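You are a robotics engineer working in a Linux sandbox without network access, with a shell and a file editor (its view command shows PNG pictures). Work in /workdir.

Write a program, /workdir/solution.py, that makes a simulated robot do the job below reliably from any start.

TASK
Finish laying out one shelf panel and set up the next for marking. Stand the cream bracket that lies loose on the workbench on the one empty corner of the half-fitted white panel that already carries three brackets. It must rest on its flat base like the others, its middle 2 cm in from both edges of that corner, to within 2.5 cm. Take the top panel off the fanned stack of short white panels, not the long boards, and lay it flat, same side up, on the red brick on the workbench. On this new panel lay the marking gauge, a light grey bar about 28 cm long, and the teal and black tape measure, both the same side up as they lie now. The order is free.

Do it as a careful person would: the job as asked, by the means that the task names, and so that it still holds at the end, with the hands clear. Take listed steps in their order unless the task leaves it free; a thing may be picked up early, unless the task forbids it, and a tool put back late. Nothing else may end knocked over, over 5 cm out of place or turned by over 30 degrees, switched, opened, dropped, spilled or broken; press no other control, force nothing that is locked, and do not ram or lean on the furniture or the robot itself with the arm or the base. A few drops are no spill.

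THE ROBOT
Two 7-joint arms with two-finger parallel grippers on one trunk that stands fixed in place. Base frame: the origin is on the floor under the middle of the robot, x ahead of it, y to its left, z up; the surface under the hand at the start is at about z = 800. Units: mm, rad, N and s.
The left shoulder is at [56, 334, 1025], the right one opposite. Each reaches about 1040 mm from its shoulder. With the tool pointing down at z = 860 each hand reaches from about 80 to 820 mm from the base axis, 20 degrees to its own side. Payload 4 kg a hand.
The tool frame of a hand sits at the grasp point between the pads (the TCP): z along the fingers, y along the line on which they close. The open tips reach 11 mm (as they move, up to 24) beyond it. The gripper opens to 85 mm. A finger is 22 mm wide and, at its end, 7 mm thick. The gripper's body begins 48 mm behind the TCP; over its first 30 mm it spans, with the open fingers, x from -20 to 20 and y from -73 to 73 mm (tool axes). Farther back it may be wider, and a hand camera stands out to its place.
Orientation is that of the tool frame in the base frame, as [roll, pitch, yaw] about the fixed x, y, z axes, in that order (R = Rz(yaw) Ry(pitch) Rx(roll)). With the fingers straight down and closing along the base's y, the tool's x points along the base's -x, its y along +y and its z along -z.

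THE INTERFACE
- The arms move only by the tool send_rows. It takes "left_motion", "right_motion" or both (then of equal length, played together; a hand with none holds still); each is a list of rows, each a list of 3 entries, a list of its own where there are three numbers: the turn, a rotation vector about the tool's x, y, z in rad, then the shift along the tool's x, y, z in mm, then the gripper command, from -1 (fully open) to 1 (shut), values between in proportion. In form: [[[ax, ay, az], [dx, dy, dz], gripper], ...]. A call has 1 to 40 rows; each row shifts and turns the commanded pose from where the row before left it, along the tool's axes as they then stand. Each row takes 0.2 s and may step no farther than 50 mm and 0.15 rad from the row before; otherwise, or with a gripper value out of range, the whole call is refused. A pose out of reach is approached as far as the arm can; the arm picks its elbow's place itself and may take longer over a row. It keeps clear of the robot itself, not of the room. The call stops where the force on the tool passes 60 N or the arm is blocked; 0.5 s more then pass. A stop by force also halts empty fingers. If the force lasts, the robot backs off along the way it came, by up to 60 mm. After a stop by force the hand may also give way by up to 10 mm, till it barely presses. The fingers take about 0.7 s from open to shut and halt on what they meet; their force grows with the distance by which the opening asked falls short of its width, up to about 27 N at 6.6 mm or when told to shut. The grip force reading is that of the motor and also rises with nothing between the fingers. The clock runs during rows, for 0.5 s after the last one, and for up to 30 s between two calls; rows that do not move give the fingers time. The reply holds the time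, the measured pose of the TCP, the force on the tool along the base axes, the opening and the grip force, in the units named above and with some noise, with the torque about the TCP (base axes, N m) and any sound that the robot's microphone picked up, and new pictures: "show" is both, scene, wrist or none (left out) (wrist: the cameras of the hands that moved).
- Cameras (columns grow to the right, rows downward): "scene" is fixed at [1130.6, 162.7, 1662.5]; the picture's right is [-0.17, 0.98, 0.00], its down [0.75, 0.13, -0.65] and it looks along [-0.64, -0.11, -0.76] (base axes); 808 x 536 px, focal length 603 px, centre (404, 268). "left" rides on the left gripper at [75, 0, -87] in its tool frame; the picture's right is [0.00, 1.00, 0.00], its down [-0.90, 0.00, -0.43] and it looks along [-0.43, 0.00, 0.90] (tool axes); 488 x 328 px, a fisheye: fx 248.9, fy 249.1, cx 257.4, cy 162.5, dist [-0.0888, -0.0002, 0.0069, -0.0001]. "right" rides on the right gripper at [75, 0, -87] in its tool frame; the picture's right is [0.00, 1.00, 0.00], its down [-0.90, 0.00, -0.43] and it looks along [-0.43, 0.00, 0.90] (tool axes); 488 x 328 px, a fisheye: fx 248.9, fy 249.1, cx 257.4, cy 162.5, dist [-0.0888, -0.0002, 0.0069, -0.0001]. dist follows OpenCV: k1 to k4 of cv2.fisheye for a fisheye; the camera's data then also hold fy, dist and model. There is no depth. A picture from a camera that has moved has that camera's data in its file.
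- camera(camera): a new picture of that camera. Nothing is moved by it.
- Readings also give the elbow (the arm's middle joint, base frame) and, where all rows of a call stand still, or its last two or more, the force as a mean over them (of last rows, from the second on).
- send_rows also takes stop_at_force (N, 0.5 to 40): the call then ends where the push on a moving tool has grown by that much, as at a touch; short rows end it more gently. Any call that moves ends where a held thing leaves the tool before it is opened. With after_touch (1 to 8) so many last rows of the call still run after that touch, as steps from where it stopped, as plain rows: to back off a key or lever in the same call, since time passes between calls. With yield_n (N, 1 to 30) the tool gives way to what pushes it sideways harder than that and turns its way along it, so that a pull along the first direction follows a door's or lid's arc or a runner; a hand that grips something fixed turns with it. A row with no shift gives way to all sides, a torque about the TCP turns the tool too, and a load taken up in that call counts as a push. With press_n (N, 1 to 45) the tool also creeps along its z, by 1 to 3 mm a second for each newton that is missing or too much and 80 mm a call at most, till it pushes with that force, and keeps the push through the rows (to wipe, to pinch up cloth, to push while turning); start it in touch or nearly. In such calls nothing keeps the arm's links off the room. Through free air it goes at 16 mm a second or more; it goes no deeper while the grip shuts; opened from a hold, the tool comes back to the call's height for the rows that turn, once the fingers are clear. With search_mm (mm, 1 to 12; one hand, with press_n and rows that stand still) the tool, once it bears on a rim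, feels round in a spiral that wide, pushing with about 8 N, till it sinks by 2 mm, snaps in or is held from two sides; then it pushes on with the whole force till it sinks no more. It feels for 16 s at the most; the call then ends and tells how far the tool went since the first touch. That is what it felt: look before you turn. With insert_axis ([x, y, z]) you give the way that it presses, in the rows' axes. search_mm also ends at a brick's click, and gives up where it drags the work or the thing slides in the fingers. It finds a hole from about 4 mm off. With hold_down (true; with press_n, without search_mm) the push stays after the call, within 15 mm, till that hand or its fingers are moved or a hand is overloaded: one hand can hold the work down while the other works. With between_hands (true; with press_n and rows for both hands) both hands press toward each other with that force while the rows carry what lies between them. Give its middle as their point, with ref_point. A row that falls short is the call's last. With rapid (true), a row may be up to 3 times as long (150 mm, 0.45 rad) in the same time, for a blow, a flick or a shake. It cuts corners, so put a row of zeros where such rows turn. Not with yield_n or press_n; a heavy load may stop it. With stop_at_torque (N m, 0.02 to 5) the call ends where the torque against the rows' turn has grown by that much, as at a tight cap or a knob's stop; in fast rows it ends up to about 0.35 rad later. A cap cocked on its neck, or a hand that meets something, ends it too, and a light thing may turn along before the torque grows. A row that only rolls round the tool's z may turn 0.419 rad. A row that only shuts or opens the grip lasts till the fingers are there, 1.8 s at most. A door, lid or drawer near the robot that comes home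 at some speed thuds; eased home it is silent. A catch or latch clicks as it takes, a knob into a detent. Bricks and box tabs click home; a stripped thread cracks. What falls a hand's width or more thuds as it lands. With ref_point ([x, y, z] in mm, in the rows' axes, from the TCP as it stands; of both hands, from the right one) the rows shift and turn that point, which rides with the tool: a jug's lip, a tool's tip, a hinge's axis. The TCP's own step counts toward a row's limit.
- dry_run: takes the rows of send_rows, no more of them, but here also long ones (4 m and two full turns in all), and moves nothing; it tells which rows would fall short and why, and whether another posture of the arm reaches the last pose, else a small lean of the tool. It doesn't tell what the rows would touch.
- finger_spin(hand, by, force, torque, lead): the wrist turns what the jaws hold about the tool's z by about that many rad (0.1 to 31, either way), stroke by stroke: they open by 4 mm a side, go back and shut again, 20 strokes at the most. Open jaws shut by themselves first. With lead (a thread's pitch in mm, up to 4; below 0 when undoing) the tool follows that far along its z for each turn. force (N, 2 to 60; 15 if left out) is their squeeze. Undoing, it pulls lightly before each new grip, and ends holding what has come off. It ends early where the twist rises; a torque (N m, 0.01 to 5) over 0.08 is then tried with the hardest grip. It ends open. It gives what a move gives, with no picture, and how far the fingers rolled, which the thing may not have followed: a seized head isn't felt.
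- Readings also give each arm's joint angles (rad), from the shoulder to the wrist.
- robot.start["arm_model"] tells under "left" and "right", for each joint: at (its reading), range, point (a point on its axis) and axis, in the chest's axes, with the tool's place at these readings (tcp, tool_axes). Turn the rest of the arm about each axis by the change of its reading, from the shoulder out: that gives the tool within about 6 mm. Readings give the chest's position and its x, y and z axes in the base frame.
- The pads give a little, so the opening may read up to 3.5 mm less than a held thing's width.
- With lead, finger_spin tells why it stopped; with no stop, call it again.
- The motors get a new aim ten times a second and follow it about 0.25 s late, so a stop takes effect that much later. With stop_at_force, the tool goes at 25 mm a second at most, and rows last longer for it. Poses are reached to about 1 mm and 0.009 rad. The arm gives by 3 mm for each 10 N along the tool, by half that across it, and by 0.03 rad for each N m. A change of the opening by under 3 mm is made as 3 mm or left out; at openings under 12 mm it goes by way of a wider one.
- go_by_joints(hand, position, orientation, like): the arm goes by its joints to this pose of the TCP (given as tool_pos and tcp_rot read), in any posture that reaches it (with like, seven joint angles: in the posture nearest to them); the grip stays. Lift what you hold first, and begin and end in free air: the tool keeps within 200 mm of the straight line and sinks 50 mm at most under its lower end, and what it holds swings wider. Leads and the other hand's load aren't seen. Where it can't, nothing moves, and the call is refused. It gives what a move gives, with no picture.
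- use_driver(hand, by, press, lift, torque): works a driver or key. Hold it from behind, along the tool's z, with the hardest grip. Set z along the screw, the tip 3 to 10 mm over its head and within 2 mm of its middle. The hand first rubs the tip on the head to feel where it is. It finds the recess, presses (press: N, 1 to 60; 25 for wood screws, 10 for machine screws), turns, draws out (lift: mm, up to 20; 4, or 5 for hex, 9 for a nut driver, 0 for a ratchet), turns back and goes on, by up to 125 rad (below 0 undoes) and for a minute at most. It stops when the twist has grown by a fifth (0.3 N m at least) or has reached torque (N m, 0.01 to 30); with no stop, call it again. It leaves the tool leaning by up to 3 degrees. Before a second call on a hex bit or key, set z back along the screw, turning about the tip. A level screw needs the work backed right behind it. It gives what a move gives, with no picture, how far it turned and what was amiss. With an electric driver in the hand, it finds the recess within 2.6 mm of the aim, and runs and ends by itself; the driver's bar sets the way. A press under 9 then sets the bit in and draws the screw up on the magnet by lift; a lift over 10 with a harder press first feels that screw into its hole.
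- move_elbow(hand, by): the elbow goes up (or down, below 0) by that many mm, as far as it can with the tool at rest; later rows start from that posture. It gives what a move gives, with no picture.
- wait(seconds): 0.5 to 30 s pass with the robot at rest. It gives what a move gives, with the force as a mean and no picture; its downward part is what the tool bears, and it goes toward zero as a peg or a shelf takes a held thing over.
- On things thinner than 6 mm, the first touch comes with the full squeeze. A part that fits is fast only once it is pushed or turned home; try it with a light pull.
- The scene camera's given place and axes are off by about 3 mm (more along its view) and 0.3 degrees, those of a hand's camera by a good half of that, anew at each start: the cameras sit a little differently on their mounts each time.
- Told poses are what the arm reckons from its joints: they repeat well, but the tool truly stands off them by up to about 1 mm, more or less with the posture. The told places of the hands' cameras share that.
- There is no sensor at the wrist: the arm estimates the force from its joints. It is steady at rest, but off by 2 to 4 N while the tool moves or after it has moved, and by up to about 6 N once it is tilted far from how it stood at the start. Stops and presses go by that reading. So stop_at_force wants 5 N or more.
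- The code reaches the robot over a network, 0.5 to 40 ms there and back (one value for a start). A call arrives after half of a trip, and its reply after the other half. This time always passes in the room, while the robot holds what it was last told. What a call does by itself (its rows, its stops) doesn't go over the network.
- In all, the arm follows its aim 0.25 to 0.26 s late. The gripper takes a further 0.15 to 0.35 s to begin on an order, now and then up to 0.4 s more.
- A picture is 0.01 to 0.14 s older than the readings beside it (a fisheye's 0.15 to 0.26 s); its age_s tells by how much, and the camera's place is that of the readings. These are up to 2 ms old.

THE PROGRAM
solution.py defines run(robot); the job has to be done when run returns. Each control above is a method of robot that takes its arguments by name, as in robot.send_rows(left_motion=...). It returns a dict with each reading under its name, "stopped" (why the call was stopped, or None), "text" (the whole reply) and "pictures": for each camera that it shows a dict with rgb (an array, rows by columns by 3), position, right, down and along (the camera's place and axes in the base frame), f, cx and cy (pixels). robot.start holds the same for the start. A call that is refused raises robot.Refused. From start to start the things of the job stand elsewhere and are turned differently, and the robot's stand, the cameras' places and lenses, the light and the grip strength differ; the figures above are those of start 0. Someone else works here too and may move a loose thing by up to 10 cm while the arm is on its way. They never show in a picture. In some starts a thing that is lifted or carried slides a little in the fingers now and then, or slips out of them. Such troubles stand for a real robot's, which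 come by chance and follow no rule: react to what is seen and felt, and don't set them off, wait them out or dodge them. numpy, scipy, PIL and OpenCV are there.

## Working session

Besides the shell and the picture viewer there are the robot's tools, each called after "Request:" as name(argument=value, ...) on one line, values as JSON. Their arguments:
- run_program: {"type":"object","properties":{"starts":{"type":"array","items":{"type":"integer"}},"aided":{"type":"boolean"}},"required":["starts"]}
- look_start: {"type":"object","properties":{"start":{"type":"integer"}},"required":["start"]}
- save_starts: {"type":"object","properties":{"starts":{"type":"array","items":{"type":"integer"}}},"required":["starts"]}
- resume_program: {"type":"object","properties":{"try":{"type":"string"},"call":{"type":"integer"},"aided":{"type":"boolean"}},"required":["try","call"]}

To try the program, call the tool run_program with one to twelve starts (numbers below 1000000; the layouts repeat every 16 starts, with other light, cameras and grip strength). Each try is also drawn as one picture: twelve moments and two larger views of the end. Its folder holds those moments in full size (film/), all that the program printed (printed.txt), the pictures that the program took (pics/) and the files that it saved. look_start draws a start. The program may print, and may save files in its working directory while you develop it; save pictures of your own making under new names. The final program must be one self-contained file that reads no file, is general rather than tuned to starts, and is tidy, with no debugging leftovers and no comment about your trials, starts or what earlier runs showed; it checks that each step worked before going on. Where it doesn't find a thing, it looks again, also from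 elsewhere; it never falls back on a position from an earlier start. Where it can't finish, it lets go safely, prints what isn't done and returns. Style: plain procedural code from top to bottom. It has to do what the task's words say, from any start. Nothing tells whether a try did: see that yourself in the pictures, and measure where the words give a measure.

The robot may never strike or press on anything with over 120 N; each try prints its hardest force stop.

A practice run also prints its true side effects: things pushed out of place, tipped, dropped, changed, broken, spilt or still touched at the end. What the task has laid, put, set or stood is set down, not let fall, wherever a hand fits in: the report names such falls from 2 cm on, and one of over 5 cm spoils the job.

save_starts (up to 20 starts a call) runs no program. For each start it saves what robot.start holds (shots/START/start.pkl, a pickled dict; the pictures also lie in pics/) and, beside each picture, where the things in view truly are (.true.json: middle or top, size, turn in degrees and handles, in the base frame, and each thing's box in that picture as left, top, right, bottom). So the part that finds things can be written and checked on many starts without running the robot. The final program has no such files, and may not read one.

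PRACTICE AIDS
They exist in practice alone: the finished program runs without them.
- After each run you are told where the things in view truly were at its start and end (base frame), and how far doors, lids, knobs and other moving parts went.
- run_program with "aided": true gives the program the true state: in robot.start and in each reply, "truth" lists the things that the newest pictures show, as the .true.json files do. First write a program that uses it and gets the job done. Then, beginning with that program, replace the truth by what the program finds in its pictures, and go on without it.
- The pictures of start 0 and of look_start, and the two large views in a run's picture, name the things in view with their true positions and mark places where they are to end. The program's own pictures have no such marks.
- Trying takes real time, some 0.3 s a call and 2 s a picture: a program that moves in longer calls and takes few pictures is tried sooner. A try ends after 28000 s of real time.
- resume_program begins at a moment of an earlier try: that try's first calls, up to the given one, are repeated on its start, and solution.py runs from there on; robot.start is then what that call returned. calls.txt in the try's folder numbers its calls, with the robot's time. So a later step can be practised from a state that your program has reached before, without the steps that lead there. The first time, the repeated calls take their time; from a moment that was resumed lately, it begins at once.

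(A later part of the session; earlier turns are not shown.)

View /workdir/dev/t.png

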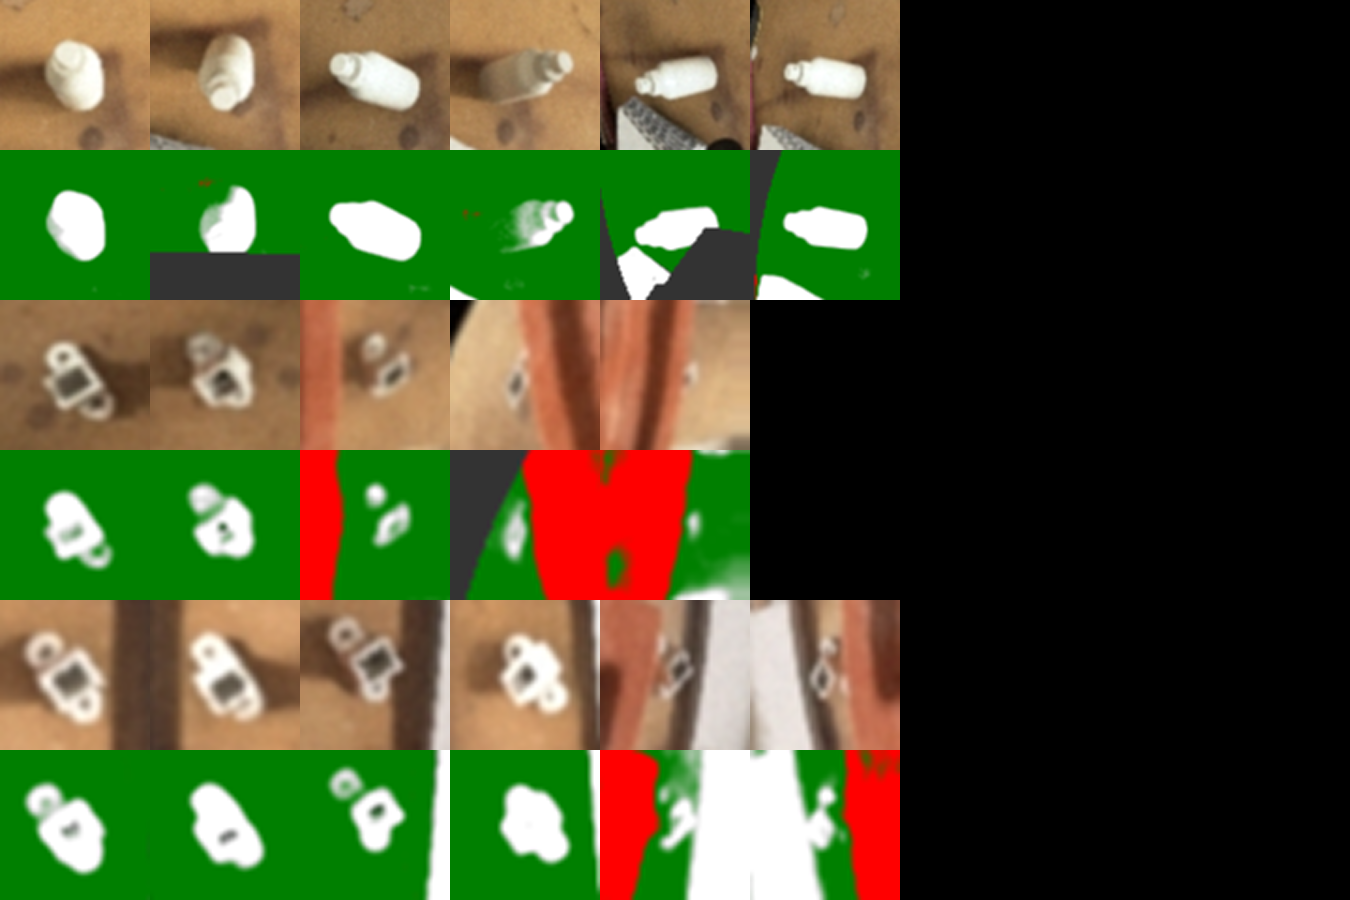

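```bash
cd /workdir && cat src/a_head.py && cat src/b_see.py
```

```text
"""Fit the last bracket, lay the top panel on the brick, and lay the gauge and the tape on it.

A pose of a hand is [x, y, z, yaw, lean x, lean y]: the tool points down, is turned by yaw, and
its tips swing toward (lean x, lean y). A place of a thing is [x, y, height of its top, yaw].
"shelf" is the half-fitted panel, "panel" the one that goes from the stack to the brick.
"""
from itertools import product
from types import SimpleNamespace

import cv2
import numpy as np
from scipy import ndimage, optimize
from scipy.spatial.transform import Rotation

HANDS = ("left", "right")
SIDE = {"left": 1, "right": -1}
DOWN = np.diag([-1.0, 1.0, -1.0])
UPPER_ARM, FOREARM, WRIST_TO_TCP = 421.0, 314.0, 310.0
STRETCH = 722.0         # the farthest that the wrist is sent from the shoulder
OPEN = 85.0

BENCH = 800.0
TRAVEL = BENCH + 235    # an empty hand at this height passes over everything
AREA = (200, 960, -500, 500)
VOXEL = 5.0

SIZE = {"bracket": (41, 19, 19), "gauge": (279, 19, 8), "tape": (64, 62, 36),
        "brick": (215, 102, 65), "panel": (350, 137, 10), "shelf": (350, 137, 10)}
COLOUR = {"bracket": "cream", "gauge": "white", "tape": "teal",
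          "brick": "red", "panel": "white", "shelf": "white"}
GOOD_FIT = {"bracket": 0.25, "gauge": 0.4, "tape": 0.25, "brick": 0.25, "panel": 0.3, "shelf": 0.4}
CLAMP_LEAN = 0.3        # the hands lean apart by this much when they hold the panel between them
CLAMP_FORCE = 18.0
LOOP = -2.5             # the way that the tape's wrist loop points, in its own frame
ASIDE_COST = 9.0        # a thing that would be harder to get at than this is set aside beforehand


class Trouble(Exception):
    """A step did not work out."""


# ---------------------------------------------------------------- geometry

def wrap(angle, period=2 * np.pi):
    return (angle + period / 2) % period - period / 2


def heading(yaw):
    return np.array([np.cos(yaw), np.sin(yaw)])


def ramp(value, low, high):
    return np.clip((value - low) / (high - low), 0, 1)


def yaw_matrix(yaw):
    c, s = np.cos(yaw), np.sin(yaw)
    return np.array([[c, -s, 0], [s, c, 0], [0, 0, 1]])


def to_base(place, points):
    return np.asarray(points, float) @ yaw_matrix(place[3]).T + place[:3]


def to_own(place, points):
    return (np.asarray(points, float) - place[:3]) @ yaw_matrix(place[3])


def tool_axes(pose):
    return Rotation.from_rotvec([pose[5], -pose[4], 0]).as_matrix() @ yaw_matrix(pose[3]) @ DOWN


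def shifted(pose, x=0.0, y=0.0, z=0.0):
    return pose + np.r_[x, y, z, np.zeros(len(pose) - 3)]


def box_skin(box, gap):
    """Points on the faces of the box (x0, x1, y0, y1, z0, z1), at most gap apart."""
    ticks = [np.linspace(a, b, int(np.ceil(abs(b - a) / gap)) + 1) for a, b in zip(box[::2], box[1::2])]
    points = np.stack(np.meshgrid(*ticks, indexing="ij"), -1)
    skin = np.ones(points.shape[:3], bool)
    skin[1:-1, 1:-1, 1:-1] = False
    return points[skin]


def own_box(kind, height=None):
    length, width, thickness = SIZE[kind]
    return (-length / 2, length / 2, -width / 2, width / 2, -(height or thickness), 0)


def box_distance(place, box, points):
    own = to_own(place, points)
    outside = np.maximum(np.maximum(np.array(box[::2]) - own, own - box[1::2]), 0)
    return np.linalg.norm(outside, axis=-1)


def tip_reach(opening):
    """How far the finger tips stand beyond the TCP."""
    return np.sqrt(57.15 ** 2 - (opening / 2 - 5) ** 2) - 32.6


def finger_boxes(opening, side):
    inner, tip = opening / 2, tip_reach(opening)
    return [(-11, 11, side * inner, side * (inner + 7), tip - 18, tip),
            (-11, 11, side * inner, side * (inner + 14), tip - 38, tip - 18),
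            (-18, 18, side * inner, side * (inner + 32), tip - 62, tip - 38)]


def hand_points(opening):
    """Points on the fingers, and on the rest of the hand, in the tool frame."""
    links = 62 + 13 * opening / OPEN
    fingers, rest = [], []
    for side in (1, -1):
        tip, pad, link = finger_boxes(opening, side)
        fingers += [box_skin(tip, 8), box_skin(pad, 12)]
        rest.append(box_skin(link, 14))
    for box in ((-20, 20, -links, links, -95, tip_reach(opening) - 62), (-54, -33, -16, 16, -120, -82),
                (62, 100, -15, 15, -120, -83), (40, 80, -45, 45, -180, -140)):
        rest.append(box_skin(box, 14))
    ring = heading(np.linspace(0, 2 * np.pi, 20, endpoint=False)).T
    for radius, z in ((38, -100), (38, -120), (46, -140), (46, -170), (46, -200)):
        rest.append(np.c_[radius * ring, np.full(len(ring), z)])
    return np.vstack(fingers), np.vstack(rest)


# ---------------------------------------------------------------- seeing

def project(view, points):
    axes = np.array([view["right"], view["down"], view["along"]], np.float32)
    x, y, z = np.moveaxis((np.float32(points) - np.float32(view["position"])) @ axes.T, -1, 0)
    if view.get("model") == "fisheye":
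        radius = np.hypot(x, y) + 1e-6
        angle = np.minimum(np.arctan2(radius, z), 1.6)
        scale = angle * np.polyval(np.float32([*view["dist"][::-1], 1]), angle ** 2) / radius
    else:
        scale = 1 / np.maximum(z, 1)
    column = view["cx"] + view["f"] * scale * x
    row = view["cy"] + view.get("fy", view["f"]) * scale * y
    return np.float32(column), np.float32(row)


def sample(view, image, points, interpolation=cv2.INTER_LINEAR):
    """The image's values where the points show in the view; zero outside of it."""
    points = np.asarray(points)
    column, row = project(view, points.reshape(len(points), -1, 3))
    return cv2.remap(image, column, row, interpolation).reshape(points.shape[:-1] + image.shape[2:])


def silhouette(view, points, margin=0):
    mask = np.zeros(view["rgb"].shape[:2], np.uint8)
    outline = np.clip(np.stack(project(view, points), -1), -3000, 3000)
    cv2.fillConvexPoly(mask, cv2.convexHull(np.int32(np.round(outline))), 1)
    return cv2.dilate(mask, np.ones((2 * margin + 1,) * 2, np.uint8)) > 0


def unhidden(view, pose, opening):
    """The pixels of a hand camera that lie in its image circle and clear of its own gripper."""
    rows, columns = np.indices(view["rgb"].shape[:2])
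    seen = np.hypot(columns - view["cx"], rows - view["cy"]) < 0.96 * view["f"]
    parts = [[(-20, 20, -75, 75, -90, -50)]]
    for side in (1, -1):
        tip, pad, link = finger_boxes(opening, side)
        parts += [[tip, pad], [link, (-18, 18, side * 5, side * 20, -60, -50)]]
    for part in parts:
        points = np.vstack([box_skin(box, 10) for box in part])
        seen &= ~silhouette(view, points @ tool_axes(pose).T + pose[:3], 3)
    return seen


def digest(picture, camera, reading):
    """A picture with its pixels sorted into colours, which are measured against the bench's brown."""
    view = dict(picture)
    rgb = cv2.GaussianBlur(np.float32(picture["rgb"]), (0, 0), 0.7) + 6
    red, blue = np.log(rgb[..., 0] / rgb[..., 1]), np.log(rgb[..., 2] / rgb[..., 1])
    light = rgb.mean(-1)
    seen = np.ones(light.shape, bool)
    if camera in HANDS:
        seen = unhidden(view, measured(reading, camera), reading[camera + "_grip_width"])
    wood = seen & (red - blue > 0.4) & (np.abs(red + 0.85 * blue) < 0.14) & (light > 45)
    red0, blue0, light0 = 0.29, -0.35, 110.0
    if wood.sum() > 2000:
        red0, blue0, light0 = (np.median(channel[wood]) for channel in (red, blue, light))
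    warm = (red - blue) / (red0 - blue0)
    rust = red - blue * red0 / blue0
    light = light / light0
    colours = {"white": ramp(warm, 0.7, 0.35) * ramp(light, 0.5, 0.8) * ramp(rust, -0.3, -0.15),
               "red": ramp(rust, 0.13, 0.22) * ramp(red - red0, 0.08, 0.18) * ramp(light, 0.3, 0.5),
               "teal": ramp(red, -0.1, -0.4)}
    colours["bench"] = (ramp(warm, 0.4, 0.7) * ramp(light, 0.15, 0.3) * ramp(rust, -0.3, -0.15)
                        * (1 - colours["red"]))
    white, brick, teal, bench = (np.float32(colours[name] * seen) for name in ("white", "red", "teal", "bench"))
    view.update(seen=seen, light=np.float32(light), white=white, bench=bench,
                plain_bench=np.float32(bench * ramp(warm, 0.7, 0.9) * ramp(light, 0.6, 0.85)))
    view["votes"] = {name: np.float32(np.dstack([pro, contra * seen])) for name, pro, contra in (
        ("white", white, 3 * bench + 0.3 * np.clip(1 - white - bench, 0, 1)),
        ("red", brick, 2 * bench + 0.3 * np.clip(1 - brick - bench, 0, 1)),
        ("cream", white, 1 - white), ("teal", teal, 1 - teal))}
    return view


def evidence(views, colour, points):
    """From -1 to 1: whether the views agree that the points have this colour; 0 if none sees them.

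    A view that shows the bench counts most, as it proves the point empty; other colours may
    belong to something that stands in the way.
    """
    total = 0
    for view in views:
        nearness = (300 / np.linalg.norm(points - view["position"], axis=-1)) ** 3
        total = total + sample(view, view["votes"][colour], points) * nearness[..., None]
    pro, contra = total[..., 0], total[..., 1]
    return (pro - contra) / (pro + contra + 0.005)


def pattern(kind, u, v):
    """Where, in a thing's own frame, its colour is wanted (1) and unwanted (-1)."""
    length, width, _ = SIZE[kind]
    if kind == "tape":
        radius = np.hypot(u, v)
        band = (np.abs(u * np.cos(1.0) + v * np.sin(1.0) - 10) < 3.5) & (radius < 19)
        teal = band | ((radius > 19) & (radius < 26))
        for tab in (0.38, 1.8, 2.9):
            teal |= (np.abs(wrap(np.arctan2(v, u) - tab)) < 0.15) & (radius > 19) & (radius < 31)
        return np.where(teal, 1, -1 * (radius < 34))
    if kind == "bracket":
        body = ((np.abs(u) < 8) & (np.abs(v) < 9.5)) | (np.hypot(np.maximum(np.abs(u) - 13.5, 0), v) < 7)
        socket = (np.abs(u) < 6) & (np.abs(v) < 7)
        return np.where(body, 1 * ~socket, -1 * ((np.abs(u) < 29) & (np.abs(v) < 18)))
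    depth = np.minimum(length / 2 - np.abs(u), width / 2 - np.abs(v))
    ends = 1 + 3 * (kind == "gauge") * (np.abs(u) > length / 2 - 10)
    return np.where(depth > 0, 1 * (depth < 12), -1 * (depth > -12)) * ends


def stencil(kind, yaw, step):
    """The pattern on a grid of the base frame, scaled so that a perfect match scores 1."""
    half = int(np.hypot(*SIZE[kind][:2]) / 2 / step + 14 / step)
    x, y = np.meshgrid(*[np.arange(-half, half + 1) * step] * 2, indexing="ij")
    signs = pattern(kind, x * np.cos(yaw) + y * np.sin(yaw), y * np.cos(yaw) - x * np.sin(yaw))
    weights = signs / np.where(signs > 0, 2 * signs[signs > 0].sum(), -2 * signs[signs < 0].sum())
    return x, y, np.float32(weights)


def grid(area, z, step):
    x, y = np.meshgrid(np.arange(area[0], area[1], step), np.arange(area[2], area[3], step), indexing="ij")
    return np.stack([x, y, np.full(x.shape, z)], -1)


def around(place, radius):
    return (place[0] - radius, place[0] + radius, place[1] - radius, place[1] + radius)


def refine(views, kind, place):
    """The best fit near a place, and its score."""
    length = SIZE[kind][0]
    u, v, weights = stencil(kind, 0.0, 1.5 if length < 100 else 3.0)
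    used = weights != 0
    own = np.stack([u[used], v[used], np.full(used.sum(), -8.0 * (kind == "bracket"))], -1)

    def moved(change):
        return place + [change[0], change[1], 0, change[2] / (length / 2)]

    def misfit(change):
        return -evidence(views, COLOUR[kind], to_base(moved(change), own)) @ weights[used]

    best = optimize.minimize(misfit, np.zeros(3), method="Nelder-Mead", options={
        "initial_simplex": np.vstack([np.zeros(3), 4 * np.eye(3)]), "xatol": 0.3, "fatol": 1e-3, "maxfev": 90})
    return moved(best.x), -best.fun


def search(views, kind, top, area=AREA):
    """The place in the area where a thing with its top at this height fits best, and its score."""
    length = SIZE[kind][0]
    step = 2.0 if length < 100 else 4.0
    rim = length / 2 + 16
    points = grid(np.add(area, [-rim, rim, -rim, rim]), top - 8 * (kind == "bracket"), step)
    chart = np.float32(evidence(views, COLOUR[kind], points))
    allowed = ((points[..., :2] >= area[::2]) & (points[..., :2] <= area[1::2])).all(-1)
    period = 2 * np.pi if kind == "tape" else np.pi
    fits = []
    for yaw in np.arange(0, period, np.radians(12 if length < 100 else 3)):
        scores = np.where(allowed, cv2.filter2D(chart, -1, stencil(kind, yaw, step)[2]), -1)
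        at = np.unravel_index(scores.argmax(), scores.shape)
        fits.append((scores[at], points[at][0], points[at][1], top, yaw))
    return refine(views, kind, np.array(max(fits)[1:]))


def search_panel(views):
    """The top panel of the stack: seen from all round, its outline fits at one height alone."""
    place, _ = search(views, "panel", BENCH + 85)
    fits = [refine(views, "panel", np.r_[place[:2], top, place[3]]) for top in BENCH + np.arange(40, 140, 10)]
    return max(fits, key=lambda fit: fit[1])


def corner_spots(shelf):
    """The places for a bracket on the shelf's four corners, ears across the shelf."""
    length, width, _ = SIZE["shelf"]
    return [np.r_[to_base(shelf, [u * (length / 2 - 20), v * (width / 2 - 22), SIZE["bracket"][2]]),
                  shelf[3] + np.pi / 2] for u, v in product((1, -1), repeat=2)]


def socket_darkness(views, spot):
    """How much darker than the shelf the darkest patch at a corner is: near 0 if it is bare."""
    u, v = np.meshgrid(np.arange(-14, 15, 2), np.arange(-12, 13, 2), indexing="ij")
    points = to_base(spot, np.stack([u, v, np.full(u.shape, -12)], -1))
    found = []
    for view in views:
        offset = view["position"] - spot[:3]
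        if sample(view, np.float32(view["seen"]), points).min() > 0.9:
            light = cv2.blur(sample(view, view["light"], points), (3, 3))
            found.append((offset[2] / np.linalg.norm(offset) ** 2, 1 - light.min() / np.percentile(light, 85)))
    return np.median([darkness for _, darkness in sorted(found)[-3:]]) if found else np.nan


def solids(places):
    """The things whose places are known, each as (place, box)."""
    return {kind: (place, own_box(kind.replace("stack", "panel"), place[2] - BENCH if kind == "stack" else None))
            for kind, place in places.items()}


def map_clutter(views, places):
    """For each voxel, the distance to what stands on the bench besides the known things.

    A voxel is free where the views look through it onto the bench or onto a known thing. Dull
    brown counts less than plain bench, as the shaded side of a white thing is dull brown too.
    """
    heights = BENCH + np.arange(15, 215, VOXEL)
    voxels = np.stack([grid(AREA, z, VOXEL) for z in heights], 2)
    ground = grid(AREA, BENCH, VOXEL)
    bench_seen = sum(sample(view, view["bench"], ground) > 0.9 for view in views) >= 2
    front = ground[np.argmax(bench_seen.sum(1) > 60), 0, 0] + 20
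    free, blocked = np.zeros((2,) + voxels.shape[:3])
    for view in views:
        floor = np.where(view["bench"] > 0.6, BENCH, 0)
        trust = np.maximum(view["plain_bench"], 0.3)
        for kind, (place, box) in solids(places).items():
            if kind != "stack":
                fitting = view["white"] < 0.5 if kind in ("tape", "brick") else view["light"] > 0.5
                known = silhouette(view, to_base(place, box_skin(box, 20)), 2) & fitting & (floor == 0)
                floor[known], trust[known] = place[2], 0.6
        inner = ndimage.binary_erosion((floor > 0) & view["seen"])
        layers = np.float32(np.dstack([floor, trust * inner, view["seen"] & (floor == 0)]))
        floor, trust, unknown = np.moveaxis(sample(view, layers, voxels, cv2.INTER_NEAREST), -1, 0)
        camera = view["position"]
        landing = camera[0] + (voxels[..., 0] - camera[0]) * (camera[2] - BENCH) / (camera[2] - voxels[..., 2])
        free += trust * (voxels[..., 2] > floor)
        blocked += unknown * (landing > front)
    taken = (blocked >= 2) & (free < 0.18 * blocked)
    for place, box in solids(places).values():
        taken &= box_distance(place, box, voxels) > 8
    taken = ndimage.binary_opening(taken, np.ones((2, 2, 2)))
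    labels, _ = ndimage.label(taken)
    taken &= np.isin(labels, labels[:, :, 0]) & (np.bincount(labels.ravel())[labels] > 100)
    return np.float32(ndimage.distance_transform_edt(~taken, sampling=VOXEL))


def clearance(clutter, others, points):
    """The distance of each point from the clutter and from the other things."""
    index = (points - [AREA[0], AREA[2], BENCH + 15]) / VOXEL
    beyond = np.linalg.norm(index - np.clip(index, 0, np.array(clutter.shape) - 1), axis=-1) * VOXEL
    distance = np.hypot(ndimage.map_coordinates(clutter, index.T, order=1, mode="nearest"), beyond) - VOXEL / 2
    for place, box in others:
        distance = np.minimum(distance, box_distance(place, box, points))
    return distance
```

```bash
cd /workdir && cat src/c_move.py && cat src/d_plan.py
```

```text
# ---------------------------------------------------------------- moving

def measured(reading, hand):
    axes = Rotation.from_euler("xyz", reading[hand + "_tcp_rot"]).as_matrix()
    tips = axes[:, 2]
    lean = tips[:2] / max(np.hypot(*tips[:2]), 1e-9) * np.arccos(np.clip(-tips[2], -1, 1))
    upright = Rotation.from_rotvec([-lean[1], lean[0], 0]).as_matrix() @ axes @ DOWN
    return np.r_[reading[hand + "_tool_pos"], np.arctan2(upright[1, 0], upright[0, 0]), lean]


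def posture(hand, pose):
    """How the arm stands at a pose with its elbow up."""
    axes = tool_axes(pose)
    wrist = pose[:3] - WRIST_TO_TCP * axes[:, 2] - [58, 334 * SIDE[hand], 1025]
    distance = np.linalg.norm(wrist)
    out = wrist / distance
    up = ([0, 0, 1] - out[2] * out) / np.hypot(*out[:2])
    along = min((UPPER_ARM ** 2 - FOREARM ** 2 + distance ** 2) / (2 * distance), UPPER_ARM)
    elbow = along * out + np.sqrt(UPPER_ARM ** 2 - along ** 2) * up
    forearm = (wrist - elbow) / np.linalg.norm(wrist - elbow)
    hinge = np.cross(axes[:, 2], forearm)
    return SimpleNamespace(wrist=wrist, distance=distance, bearing=np.arctan2(wrist[1], wrist[0]),
                           bend=np.arccos(forearm @ axes[:, 2]),
                           roll=np.arctan2(np.cross(hinge, axes[:, 1]) @ axes[:, 2], hinge @ axes[:, 1]))


def strain(hand, pose):
    """The cost of a pose near the ends of the joints; infinite beyond them."""
    arm = posture(hand, pose)
    if not 248 < arm.distance <= STRETCH or arm.bend > 1.98 or abs(arm.roll) > 2.95:
        return np.inf
    return (1.5 * ramp(arm.distance, 700, STRETCH) + 1.5 * ramp(arm.distance, 270, 248)
            + 2 * ramp(arm.bend, 0.35, 0.1) + 4 * ramp(abs(arm.roll), 2.4, 2.95))


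def within_reach(hand, pose):
    """The pose, drawn in level toward the shoulder if the arm falls short of it."""
    wrist = posture(hand, pose).wrist
    share = np.sqrt((STRETCH - 6) ** 2 - wrist[2] ** 2) / np.hypot(*wrist[:2])
    return shifted(pose, *(wrist[:2] * min(share - 1, 0)))


def at_height(hand, pose, z):
    return within_reach(hand, shifted(pose, z=z - pose[2]))


def unwound(hand, start, end, roll):
    """The end pose, with its yaw counted the way round that keeps the last joint off its stop."""
    before, after = posture(hand, start), posture(hand, end)
    guess = start[3] + roll - after.roll + after.bearing - before.bearing
    return np.r_[end[:3], guess + wrap(end[3] - guess), end[4:]]


def subdivided(paths, step, turn):
    """The paths (lists of poses of equal length) with no leg longer than step and turn."""
    paths = np.array(paths)
    dense = [paths[:, 0]]
    for start, end in zip(paths.swapaxes(0, 1)[:-1], paths.swapaxes(0, 1)[1:]):
        change = end - start
        count = max(np.linalg.norm(change[:, :3], axis=1).max() / step,
                    np.linalg.norm(change[:, 3:], axis=1).max() / turn, 1)
        dense.extend(np.linspace(start, end, int(np.ceil(count)) + 1)[1:])
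    return np.array(dense).swapaxes(0, 1)


def rows_along(path, opening):
    axes = [tool_axes(pose) for pose in path]
    return [[Rotation.from_matrix(axes[i].T @ axes[i + 1]).as_rotvec().tolist(),
             (axes[i].T @ (path[i + 1][:3] - path[i][:3])).tolist(), 1 - 2 * opening / OPEN]
            for i in range(len(path) - 1)]


def from_here(bot, paths, step, turn):
    """The paths of the hands, begun where the hands stand and cut into rows."""
    whole = []
    for hand, path in paths.items():
        here = measured(bot.reading, hand)
        here[3] = path[0][3] + wrap(here[3] - path[0][3])
        whole.append([here, *path])
    return dict(zip(paths, subdivided(whole, step, turn)))


def play(bot, paths, **options):
    """Move the hands as the paths go, one row a leg. Tells why the move stopped early, if it did."""
    rows = {hand + "_motion": rows_along(path, bot.opening[hand]) for hand, path in paths.items()}
    for first in range(0, len(next(iter(rows.values()))), 40):
        bot.reading = bot.robot.send_rows(**{name: part[first:first + 40] for name, part in rows.items()}, **options)
        if bot.reading["stopped"]:
            break
    return bot.reading["stopped"]


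def move(bot, paths, step=35.0, turn=0.13, **options):
    """Move the hands through the poses, and make sure that they got there."""
    stopped = play(bot, from_here(bot, paths, step, turn), **options)
    for hand, path in paths.items():
        if stopped or np.linalg.norm(measured(bot.reading, hand)[:3] - path[-1][:3]) > 8:
            raise Trouble(f"the {hand} hand did not get where it was sent ({stopped or 'out of reach'})")


def feel_along(bot, ends, step, force):
    """Move the hands straight toward the end poses, gently. Tells whether they met something."""
    return bool(play(bot, from_here(bot, {hand: [end] for hand, end in ends.items()}, step, 0.05),
                     stop_at_force=force))


def feasible(bot, paths):
    """Whether the arms can follow the paths from where they stand."""
    for step in (40, 80, 160, 1000):
        dense = from_here(bot, paths, step, step / 160)
        if len(next(iter(dense.values()))) <= 41:
            break
    rows = {hand + "_motion": rows_along(path, bot.opening[hand]) for hand, path in dense.items()}
    try:
        return "every row is in reach" in bot.robot.dry_run(**rows)["text"]
    except bot.robot.Refused:
        return False


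def set_fingers(bot, hand, opening):
    bot.opening[hand] = opening
    play(bot, {hand: [measured(bot.reading, hand)] * 2})
    return bot.reading[hand + "_grip_width"]


def way_over(bot, hand, end):
    """The path of an empty hand: up, across and down to the end pose."""
    here = measured(bot.reading, hand)
    start, over = (at_height(hand, pose, max(pose[2], TRAVEL)) for pose in (here, end))
    over = unwound(hand, start, over, SIDE[hand] * bot.reading[hand + "_joint angles"][6])
    return [start, over, np.r_[end[:3], over[3:]]]


def travel(bot, ends):
    move(bot, {hand: way_over(bot, hand, end) for hand, end in ends.items()})


def park(bot, hands=HANDS):
    """Take the hands aside, and bring back into the plain posture an arm that has twisted itself."""
    ends = {hand: np.array([460, 430 * SIDE[hand], TRAVEL + 25, np.pi, 0, 0]) for hand in hands}
    ends = {hand: end for hand, end in ends.items()
            if np.linalg.norm(measured(bot.reading, hand)[:3] - end[:3]) > 10}
    if ends:
        travel(bot, ends)
    for hand in hands:
        if abs(bot.reading[hand + "_joint angles"][2]) > 1.1:
            try:
                bot.reading = bot.robot.go_by_joints(
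                    hand=hand, position=bot.reading[hand + "_tool_pos"], orientation=bot.reading[hand + "_tcp_rot"],
                    like=[-0.23, 0.23, 0, 1.6, 0, 1.3, 0.23])
            except bot.robot.Refused:
                pass


def look(bot, cameras):
    return [digest(bot.robot.camera(camera=camera)["pictures"][camera], camera, bot.reading) for camera in cameras]


# ---------------------------------------------------------------- planning

def obstacles(bot, *ignored):
    return [solid for kind, solid in solids(bot.places).items() if kind not in ignored]


def crowding(distances, margin):
    """The cost of coming closer than margin to something; the last axis runs over a part's points."""
    return (8 * ramp(distances.min(-1), margin, 0) ** 2 + 0.2 * np.minimum((distances < 1).sum(-1), 60)).sum()


def posed(points, poses):
    return np.array([points @ tool_axes(pose).T + pose[:3] for pose in poses])


def part_crowding(bot, others, points, margin):
    return crowding(clearance(bot.clutter, others, points.reshape(-1, 3)).reshape(points.shape[:-1]), margin)


def hand_crowding(bot, others, parts, poses):
    return sum(part_crowding(bot, others, posed(part, poses), margin) for part, margin in zip(parts, (8, 20)))


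def tape_outline():
    """The tape's case from above: two rounded corners, a round shoulder, the nose and the lock."""
    ring = heading(np.linspace(0, 2 * np.pi, 24, endpoint=False)).T
    return np.vstack([13 * ring + [-20, 18], 13 * ring + [-20, -18], 31 * ring, [[32, 31], [38, 7], [38, -5]]])


def thing_points(kind):
    """Points on a thing that is carried, in its own frame."""
    if kind != "tape":
        return box_skin(own_box(kind), 10)
    loop = np.outer(np.arange(45, 110, 10), heading(LOOP))
    return np.vstack([np.c_[flat, np.full(len(flat), z)]
                      for flat, z in ((tape_outline(), 0), (tape_outline(), -36), (loop, -36))])


def grips(kind):
    """The ways to hold a thing: turn and middle in its own frame, leans along and across the pads."""
    holds = []
    if kind == "bracket":
        for turn in np.arange(4) * np.pi / 2:
            over_ears = abs(np.sin(turn)) > 0.5
            holds.append(dict(turn=turn, middle=[0, 0], width=16 if over_ears else 19,
                              gap=6 if over_ears else 2, cost=4 * over_ears))
        leans = [(along, 0, 4 * abs(along)) for along in np.arange(-2, 3) * 0.15]
    elif kind == "gauge":
        for turn, shift in product((0, np.pi), (0, 20, -20, 40, -40)):
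            holds.append(dict(turn=turn, middle=[shift, 0], width=19, gap=0.8, cost=(shift / 25) ** 2))
        leans = [(along, across, 3 * abs(along) + 150 * across ** 2)
                 for along, across in product(np.arange(-3, 4) * 0.15, np.arange(-4, 5) * 0.05)]
    else:
        for turn in np.arange(24) * np.pi / 12:
            closing = heading(turn + np.pi / 2)
            low, high = np.sort(tape_outline() @ closing)[[0, -1]]
            if high - low < 75:
                holds.append(dict(turn=turn, middle=closing * (high + low) / 2, width=high - low, gap=5,
                                  cost=4 * abs(wrap(turn, np.pi / 2)) + 3 * (abs(closing[0]) > 0.8)))
        leans = [(along, across, 3 * abs(along) + 60 * across ** 2)
                 for along, across in product(np.arange(-3, 4) * 0.15, np.arange(-2, 3) * 0.1)]
    return [SimpleNamespace(**{**hold, "cost": hold["cost"] + cost}, along=along, across=across, hand=hand,
                            opening=OPEN if kind == "tape" else 44.0)
            for hold, (along, across, cost), hand in product(holds, leans, HANDS)]


def approach(kind, place, grip):
    """The poses from which the hand takes a last look, just clear of the thing, and round it."""
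    height = SIZE[kind][2]
    yaw = place[3] + grip.turn
    sideways = grip.across * heading(yaw + np.pi / 2)
    pose = np.r_[0, 0, 0, yaw, grip.along * heading(yaw) + sideways]
    axes = tool_axes(pose)
    tips = np.array([[x, side * (width / 2 + thick), tip_reach(width)] for x, side, thick, width in
                     product((11, -11), (1, -1), (0, 7), (grip.width, grip.opening))])
    z = place[2] - height + grip.gap - (tips @ axes[2]).min()
    middle = to_base(place, [*grip.middle, -height / 2])
    pose[:3] = middle + axes[:, 2] * (z - middle[2]) / axes[2, 2]
    high, near = (shifted(pose, *(-rise * sideways), rise) for rise in (125, height + 10))
    return [within_reach(grip.hand, high), near, pose]


def rank_grips(bot, kind, others, count):
    """The best grips on a thing where it lies, each with its cost and its approach."""
    found = []
    options = sorted(grips(kind), key=lambda grip: grip.cost)
    parts = hand_points(options[0].opening)
    for grip in options:
        if len(found) >= count and grip.cost > found[-1].cost:
            break
        high, near, pose = grip.path = approach(kind, bot.places[kind], grip)
        grip.cost += max(strain(grip.hand, near), strain(grip.hand, pose))
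        if np.isfinite(grip.cost):
            grip.cost += hand_crowding(bot, others, parts, [pose, near, (near + high) / 2, high])
            found = sorted(found + [grip], key=lambda grip: grip.cost)[:count]
    return found


def carried(pose, place, goal):
    """The pose that the hand has once it has brought a thing from its place to the goal."""
    turn = goal[3] - place[3]
    return np.r_[to_base(goal, to_own(place, pose[:3])), pose[3] + turn, yaw_matrix(turn)[:2, :2] @ pose[4:]]


def carry_path(plan, place):
    """The poses from the grasp to just over the goal, and the one at the goal."""
    hand, grasp = plan.grip.hand, approach(plan.kind, place, plan.grip)[-1]
    drop = unwound(hand, grasp, carried(grasp, place, plan.goal), posture(hand, grasp).roll)
    level = max(grasp[2], drop[2]) + plan.rise
    out = within_reach(hand, shifted(grasp, *plan.exit, 16))
    return [grasp, shifted(grasp, z=8), out, at_height(hand, out, level), at_height(hand, drop, level),
            shifted(drop, z=18), drop]


def plan_move(bot, kind, goals):
    """Plans to bring a thing to one of the goals (each a place and a cost), the best first."""
    place, others = bot.places[kind], obstacles(bot, kind)
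    support = [solid for solid in others if not any(
        box_distance(*solid, shifted(goal, z=-SIZE[kind][2] - 1)[:3]) < 2 for goal, _ in goals)]
    body = thing_points(kind)
    options = rank_grips(bot, kind, others, 14)
    plans = []
    for grip, (goal, cost) in product(options, goals):
        plan = SimpleNamespace(kind=kind, grip=grip, goal=goal, rise=20, exit=(0, 0))
        path = carry_path(plan, place)
        plan.cost = cost + grip.cost + strain(grip.hand, path[-1]) + 0.4 * abs(path[-1][3] - path[0][3])
        if np.isfinite(plan.cost):
            plan.cost += hand_crowding(bot, support, hand_points(grip.opening), [path[-1], shifted(path[-1], z=50)])
            plan.cost += part_crowding(bot, support, to_base(goal, body), 10)
            plans.append(plan)
    plans = sorted(plans, key=lambda plan: plan.cost)[:6]
    for plan in plans:
        grasp, parts = plan.grip.path[-1], hand_points(plan.grip.width)
        held = (to_base(place, body) - grasp[:3]) @ tool_axes(grasp)

        def route_cost(rise, exit):
            plan.rise, plan.exit = rise, exit
            poses = subdivided([carry_path(plan, place)[1:-2]], 25, 0.15)[0]
            return (0.3 * hand_crowding(bot, others, parts, poses) + 0.02 * rise + 0.02 * np.hypot(*exit)
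                    + 0.3 * part_crowding(bot, others, posed(held, poses), 20))

        exits = [(0, 0)] + [tuple(far * heading(yaw)) for far in (30, 60) for yaw in np.arange(8) * np.pi / 4]
        rises = range(20, 160, 15)
        rise = min(rises, key=lambda rise: route_cost(rise, (0, 0)))
        exit = min(exits, key=lambda exit: route_cost(rise, exit))
        rise = min(rises, key=lambda rise: route_cost(rise, exit))
        plan.cost += route_cost(rise, exit)
    return sorted(plans, key=lambda plan: plan.cost)


def clamp(place, gap, rise=0.0):
    """Both hands' poses with the corners of the open fingers gap from the panel's long edges."""
    poses = {}
    for hand in HANDS:
        yaw = place[3] + SIDE[hand] * np.pi / 2
        pose = np.r_[0, 0, 0, yaw, -CLAMP_LEAN * heading(yaw)]
        corner = to_base(place, [0, SIDE[hand] * (SIZE["panel"][1] / 2 + gap), rise - SIZE["panel"][2] / 2])
        pose[:3] = corner - tool_axes(pose) @ [11, 0, tip_reach(OPEN)]
        poses[hand] = pose
    return poses


def clamp_paths(places, gap=0.0):
    return {hand: [clamp(place, gap)[hand] for place in places] for hand in HANDS}


def panel_route(start, goal, rise):
    level = max(start[2], goal[2]) + rise
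    return [start, shifted(start, z=level - start[2]), shifted(goal, z=level - goal[2])]


def plan_panel(bot, waiting):
    """Places for the panel on the brick, the best first: clear of things, with room left to take
    those that are waiting. Each has the cost of getting at each of them."""
    brick, box = bot.places["brick"], own_box("panel")
    others = obstacles(bot, "panel", "brick")
    skin, parts = box_skin(box, 12), hand_points(OPEN)
    takes = {kind: [(grip.cost, posed(np.vstack(hand_points(grip.opening)), grip.path).reshape(-1, 3))
                    for grip in rank_grips(bot, kind, obstacles(bot, kind, "panel"), 25)] for kind in waiting}
    plans = []
    for yaw, offset in product(np.radians(np.arange(-78, 79, 6)), (0, 15, -15, 30, -30)):
        goal = np.r_[brick[:2] + offset * heading(yaw), brick[2] + SIZE["panel"][2], yaw]
        hands = clamp(goal, 20)
        cost = (sum(strain(hand, pose) for hand, pose in hands.items()) + (offset / 20) ** 2
                + 2 * abs(np.sin(yaw - brick[3])) + 0.5 * abs(yaw - bot.places["panel"][3]))
        if np.isfinite(cost):
            cost += 2 * part_crowding(bot, others, to_base(goal, skin), 28)
            cost += hand_crowding(bot, others, parts, hands.values())
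            access = {}
            for kind, options in takes.items():
                lifted = to_base(bot.places[kind], box_skin(own_box(kind), 12))
                lifted[:, 2] = goal[2]
                access[kind] = 0.5 * crowding(box_distance(goal, box, lifted), 15) + min(
                    (own - options[0][0] + 2 * crowding(box_distance(goal, box, points), 20)
                     for own, points in options), default=0)
            plans.append(SimpleNamespace(goal=goal, access=access,
                                         cost=cost + sum(min(value, ASIDE_COST) for value in access.values())))
    return sorted(plans, key=lambda plan: plan.cost)


def panel_rise(bot, start, goal):
    """How high over the stack the panel has to go to pass over all on its way."""
    others = obstacles(bot, "panel", "stack")
    skin, parts = box_skin(own_box("panel"), 12), hand_points(OPEN)

    def cost(rise):
        places = subdivided([panel_route(start, goal, rise)[1:]], 25, 0.12)[0]
        return (0.03 * rise + part_crowding(bot, others, np.array([to_base(place, skin) for place in places]), 22)
                + sum(hand_crowding(bot, others, parts, path) for path in clamp_paths(places).values()))

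    return min(range(25, 110, 10), key=cost)


def goals_aside(bot, kind, panel):
    """Free places on the bench for a thing that would be in the way of the panel."""
    place = bot.places[kind]
    others = obstacles(bot, kind) + [(panel, own_box("panel", panel[2] - BENCH))]
    body, goals = thing_points(kind), []
    for x, y, turn in product(np.arange(-200, 201, 25), np.arange(-250, 251, 25), np.arange(-2, 3) * np.pi / 4):
        goal = place + [x, y, 0, turn]
        spot = np.r_[goal[:2], BENCH + 25, 0, 0, 0]
        if goal[0] > 420 and min(posture(hand, spot).distance for hand in HANDS) < STRETCH - 20:
            room = clearance(bot.clutter, others, spot[None, :3])[0]
            cost = 8 * ramp(room, 100, 40) + part_crowding(bot, others, to_base(goal, body), 30)
            goals.append((goal, cost + np.hypot(x, y) / 150 + 0.3 * abs(turn)))
    return sorted(goals, key=lambda goal: goal[1])[:10]


def goals_of(bot, kind):
    """The places where a small thing may end, each with a cost."""
    if kind == "bracket":
        return [(bot.corner + [0, 0, 0, turn], 0) for turn in (0, np.pi)]
    panel = bot.places["panel"]
    middle = np.clip(to_own(panel, bot.places["brick"][:3])[0], -20, 20)
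    partner = bot.places["tape" if kind == "gauge" else "gauge"]
    sides = (1, -1) if partner[2] < panel[2] else (-np.sign(to_own(panel, partner[:3])[1]),)
    across, turns = (38, (0, np.pi)) if kind == "gauge" else (22, np.arange(12) * np.pi / 6)
    return [(np.r_[to_base(panel, [middle, side * across, SIZE[kind][2]]), panel[3] + turn],
             1.5 * abs(np.sin(turn + LOOP)) * (kind == "tape")) for side, turn in product(sides, turns)]
```

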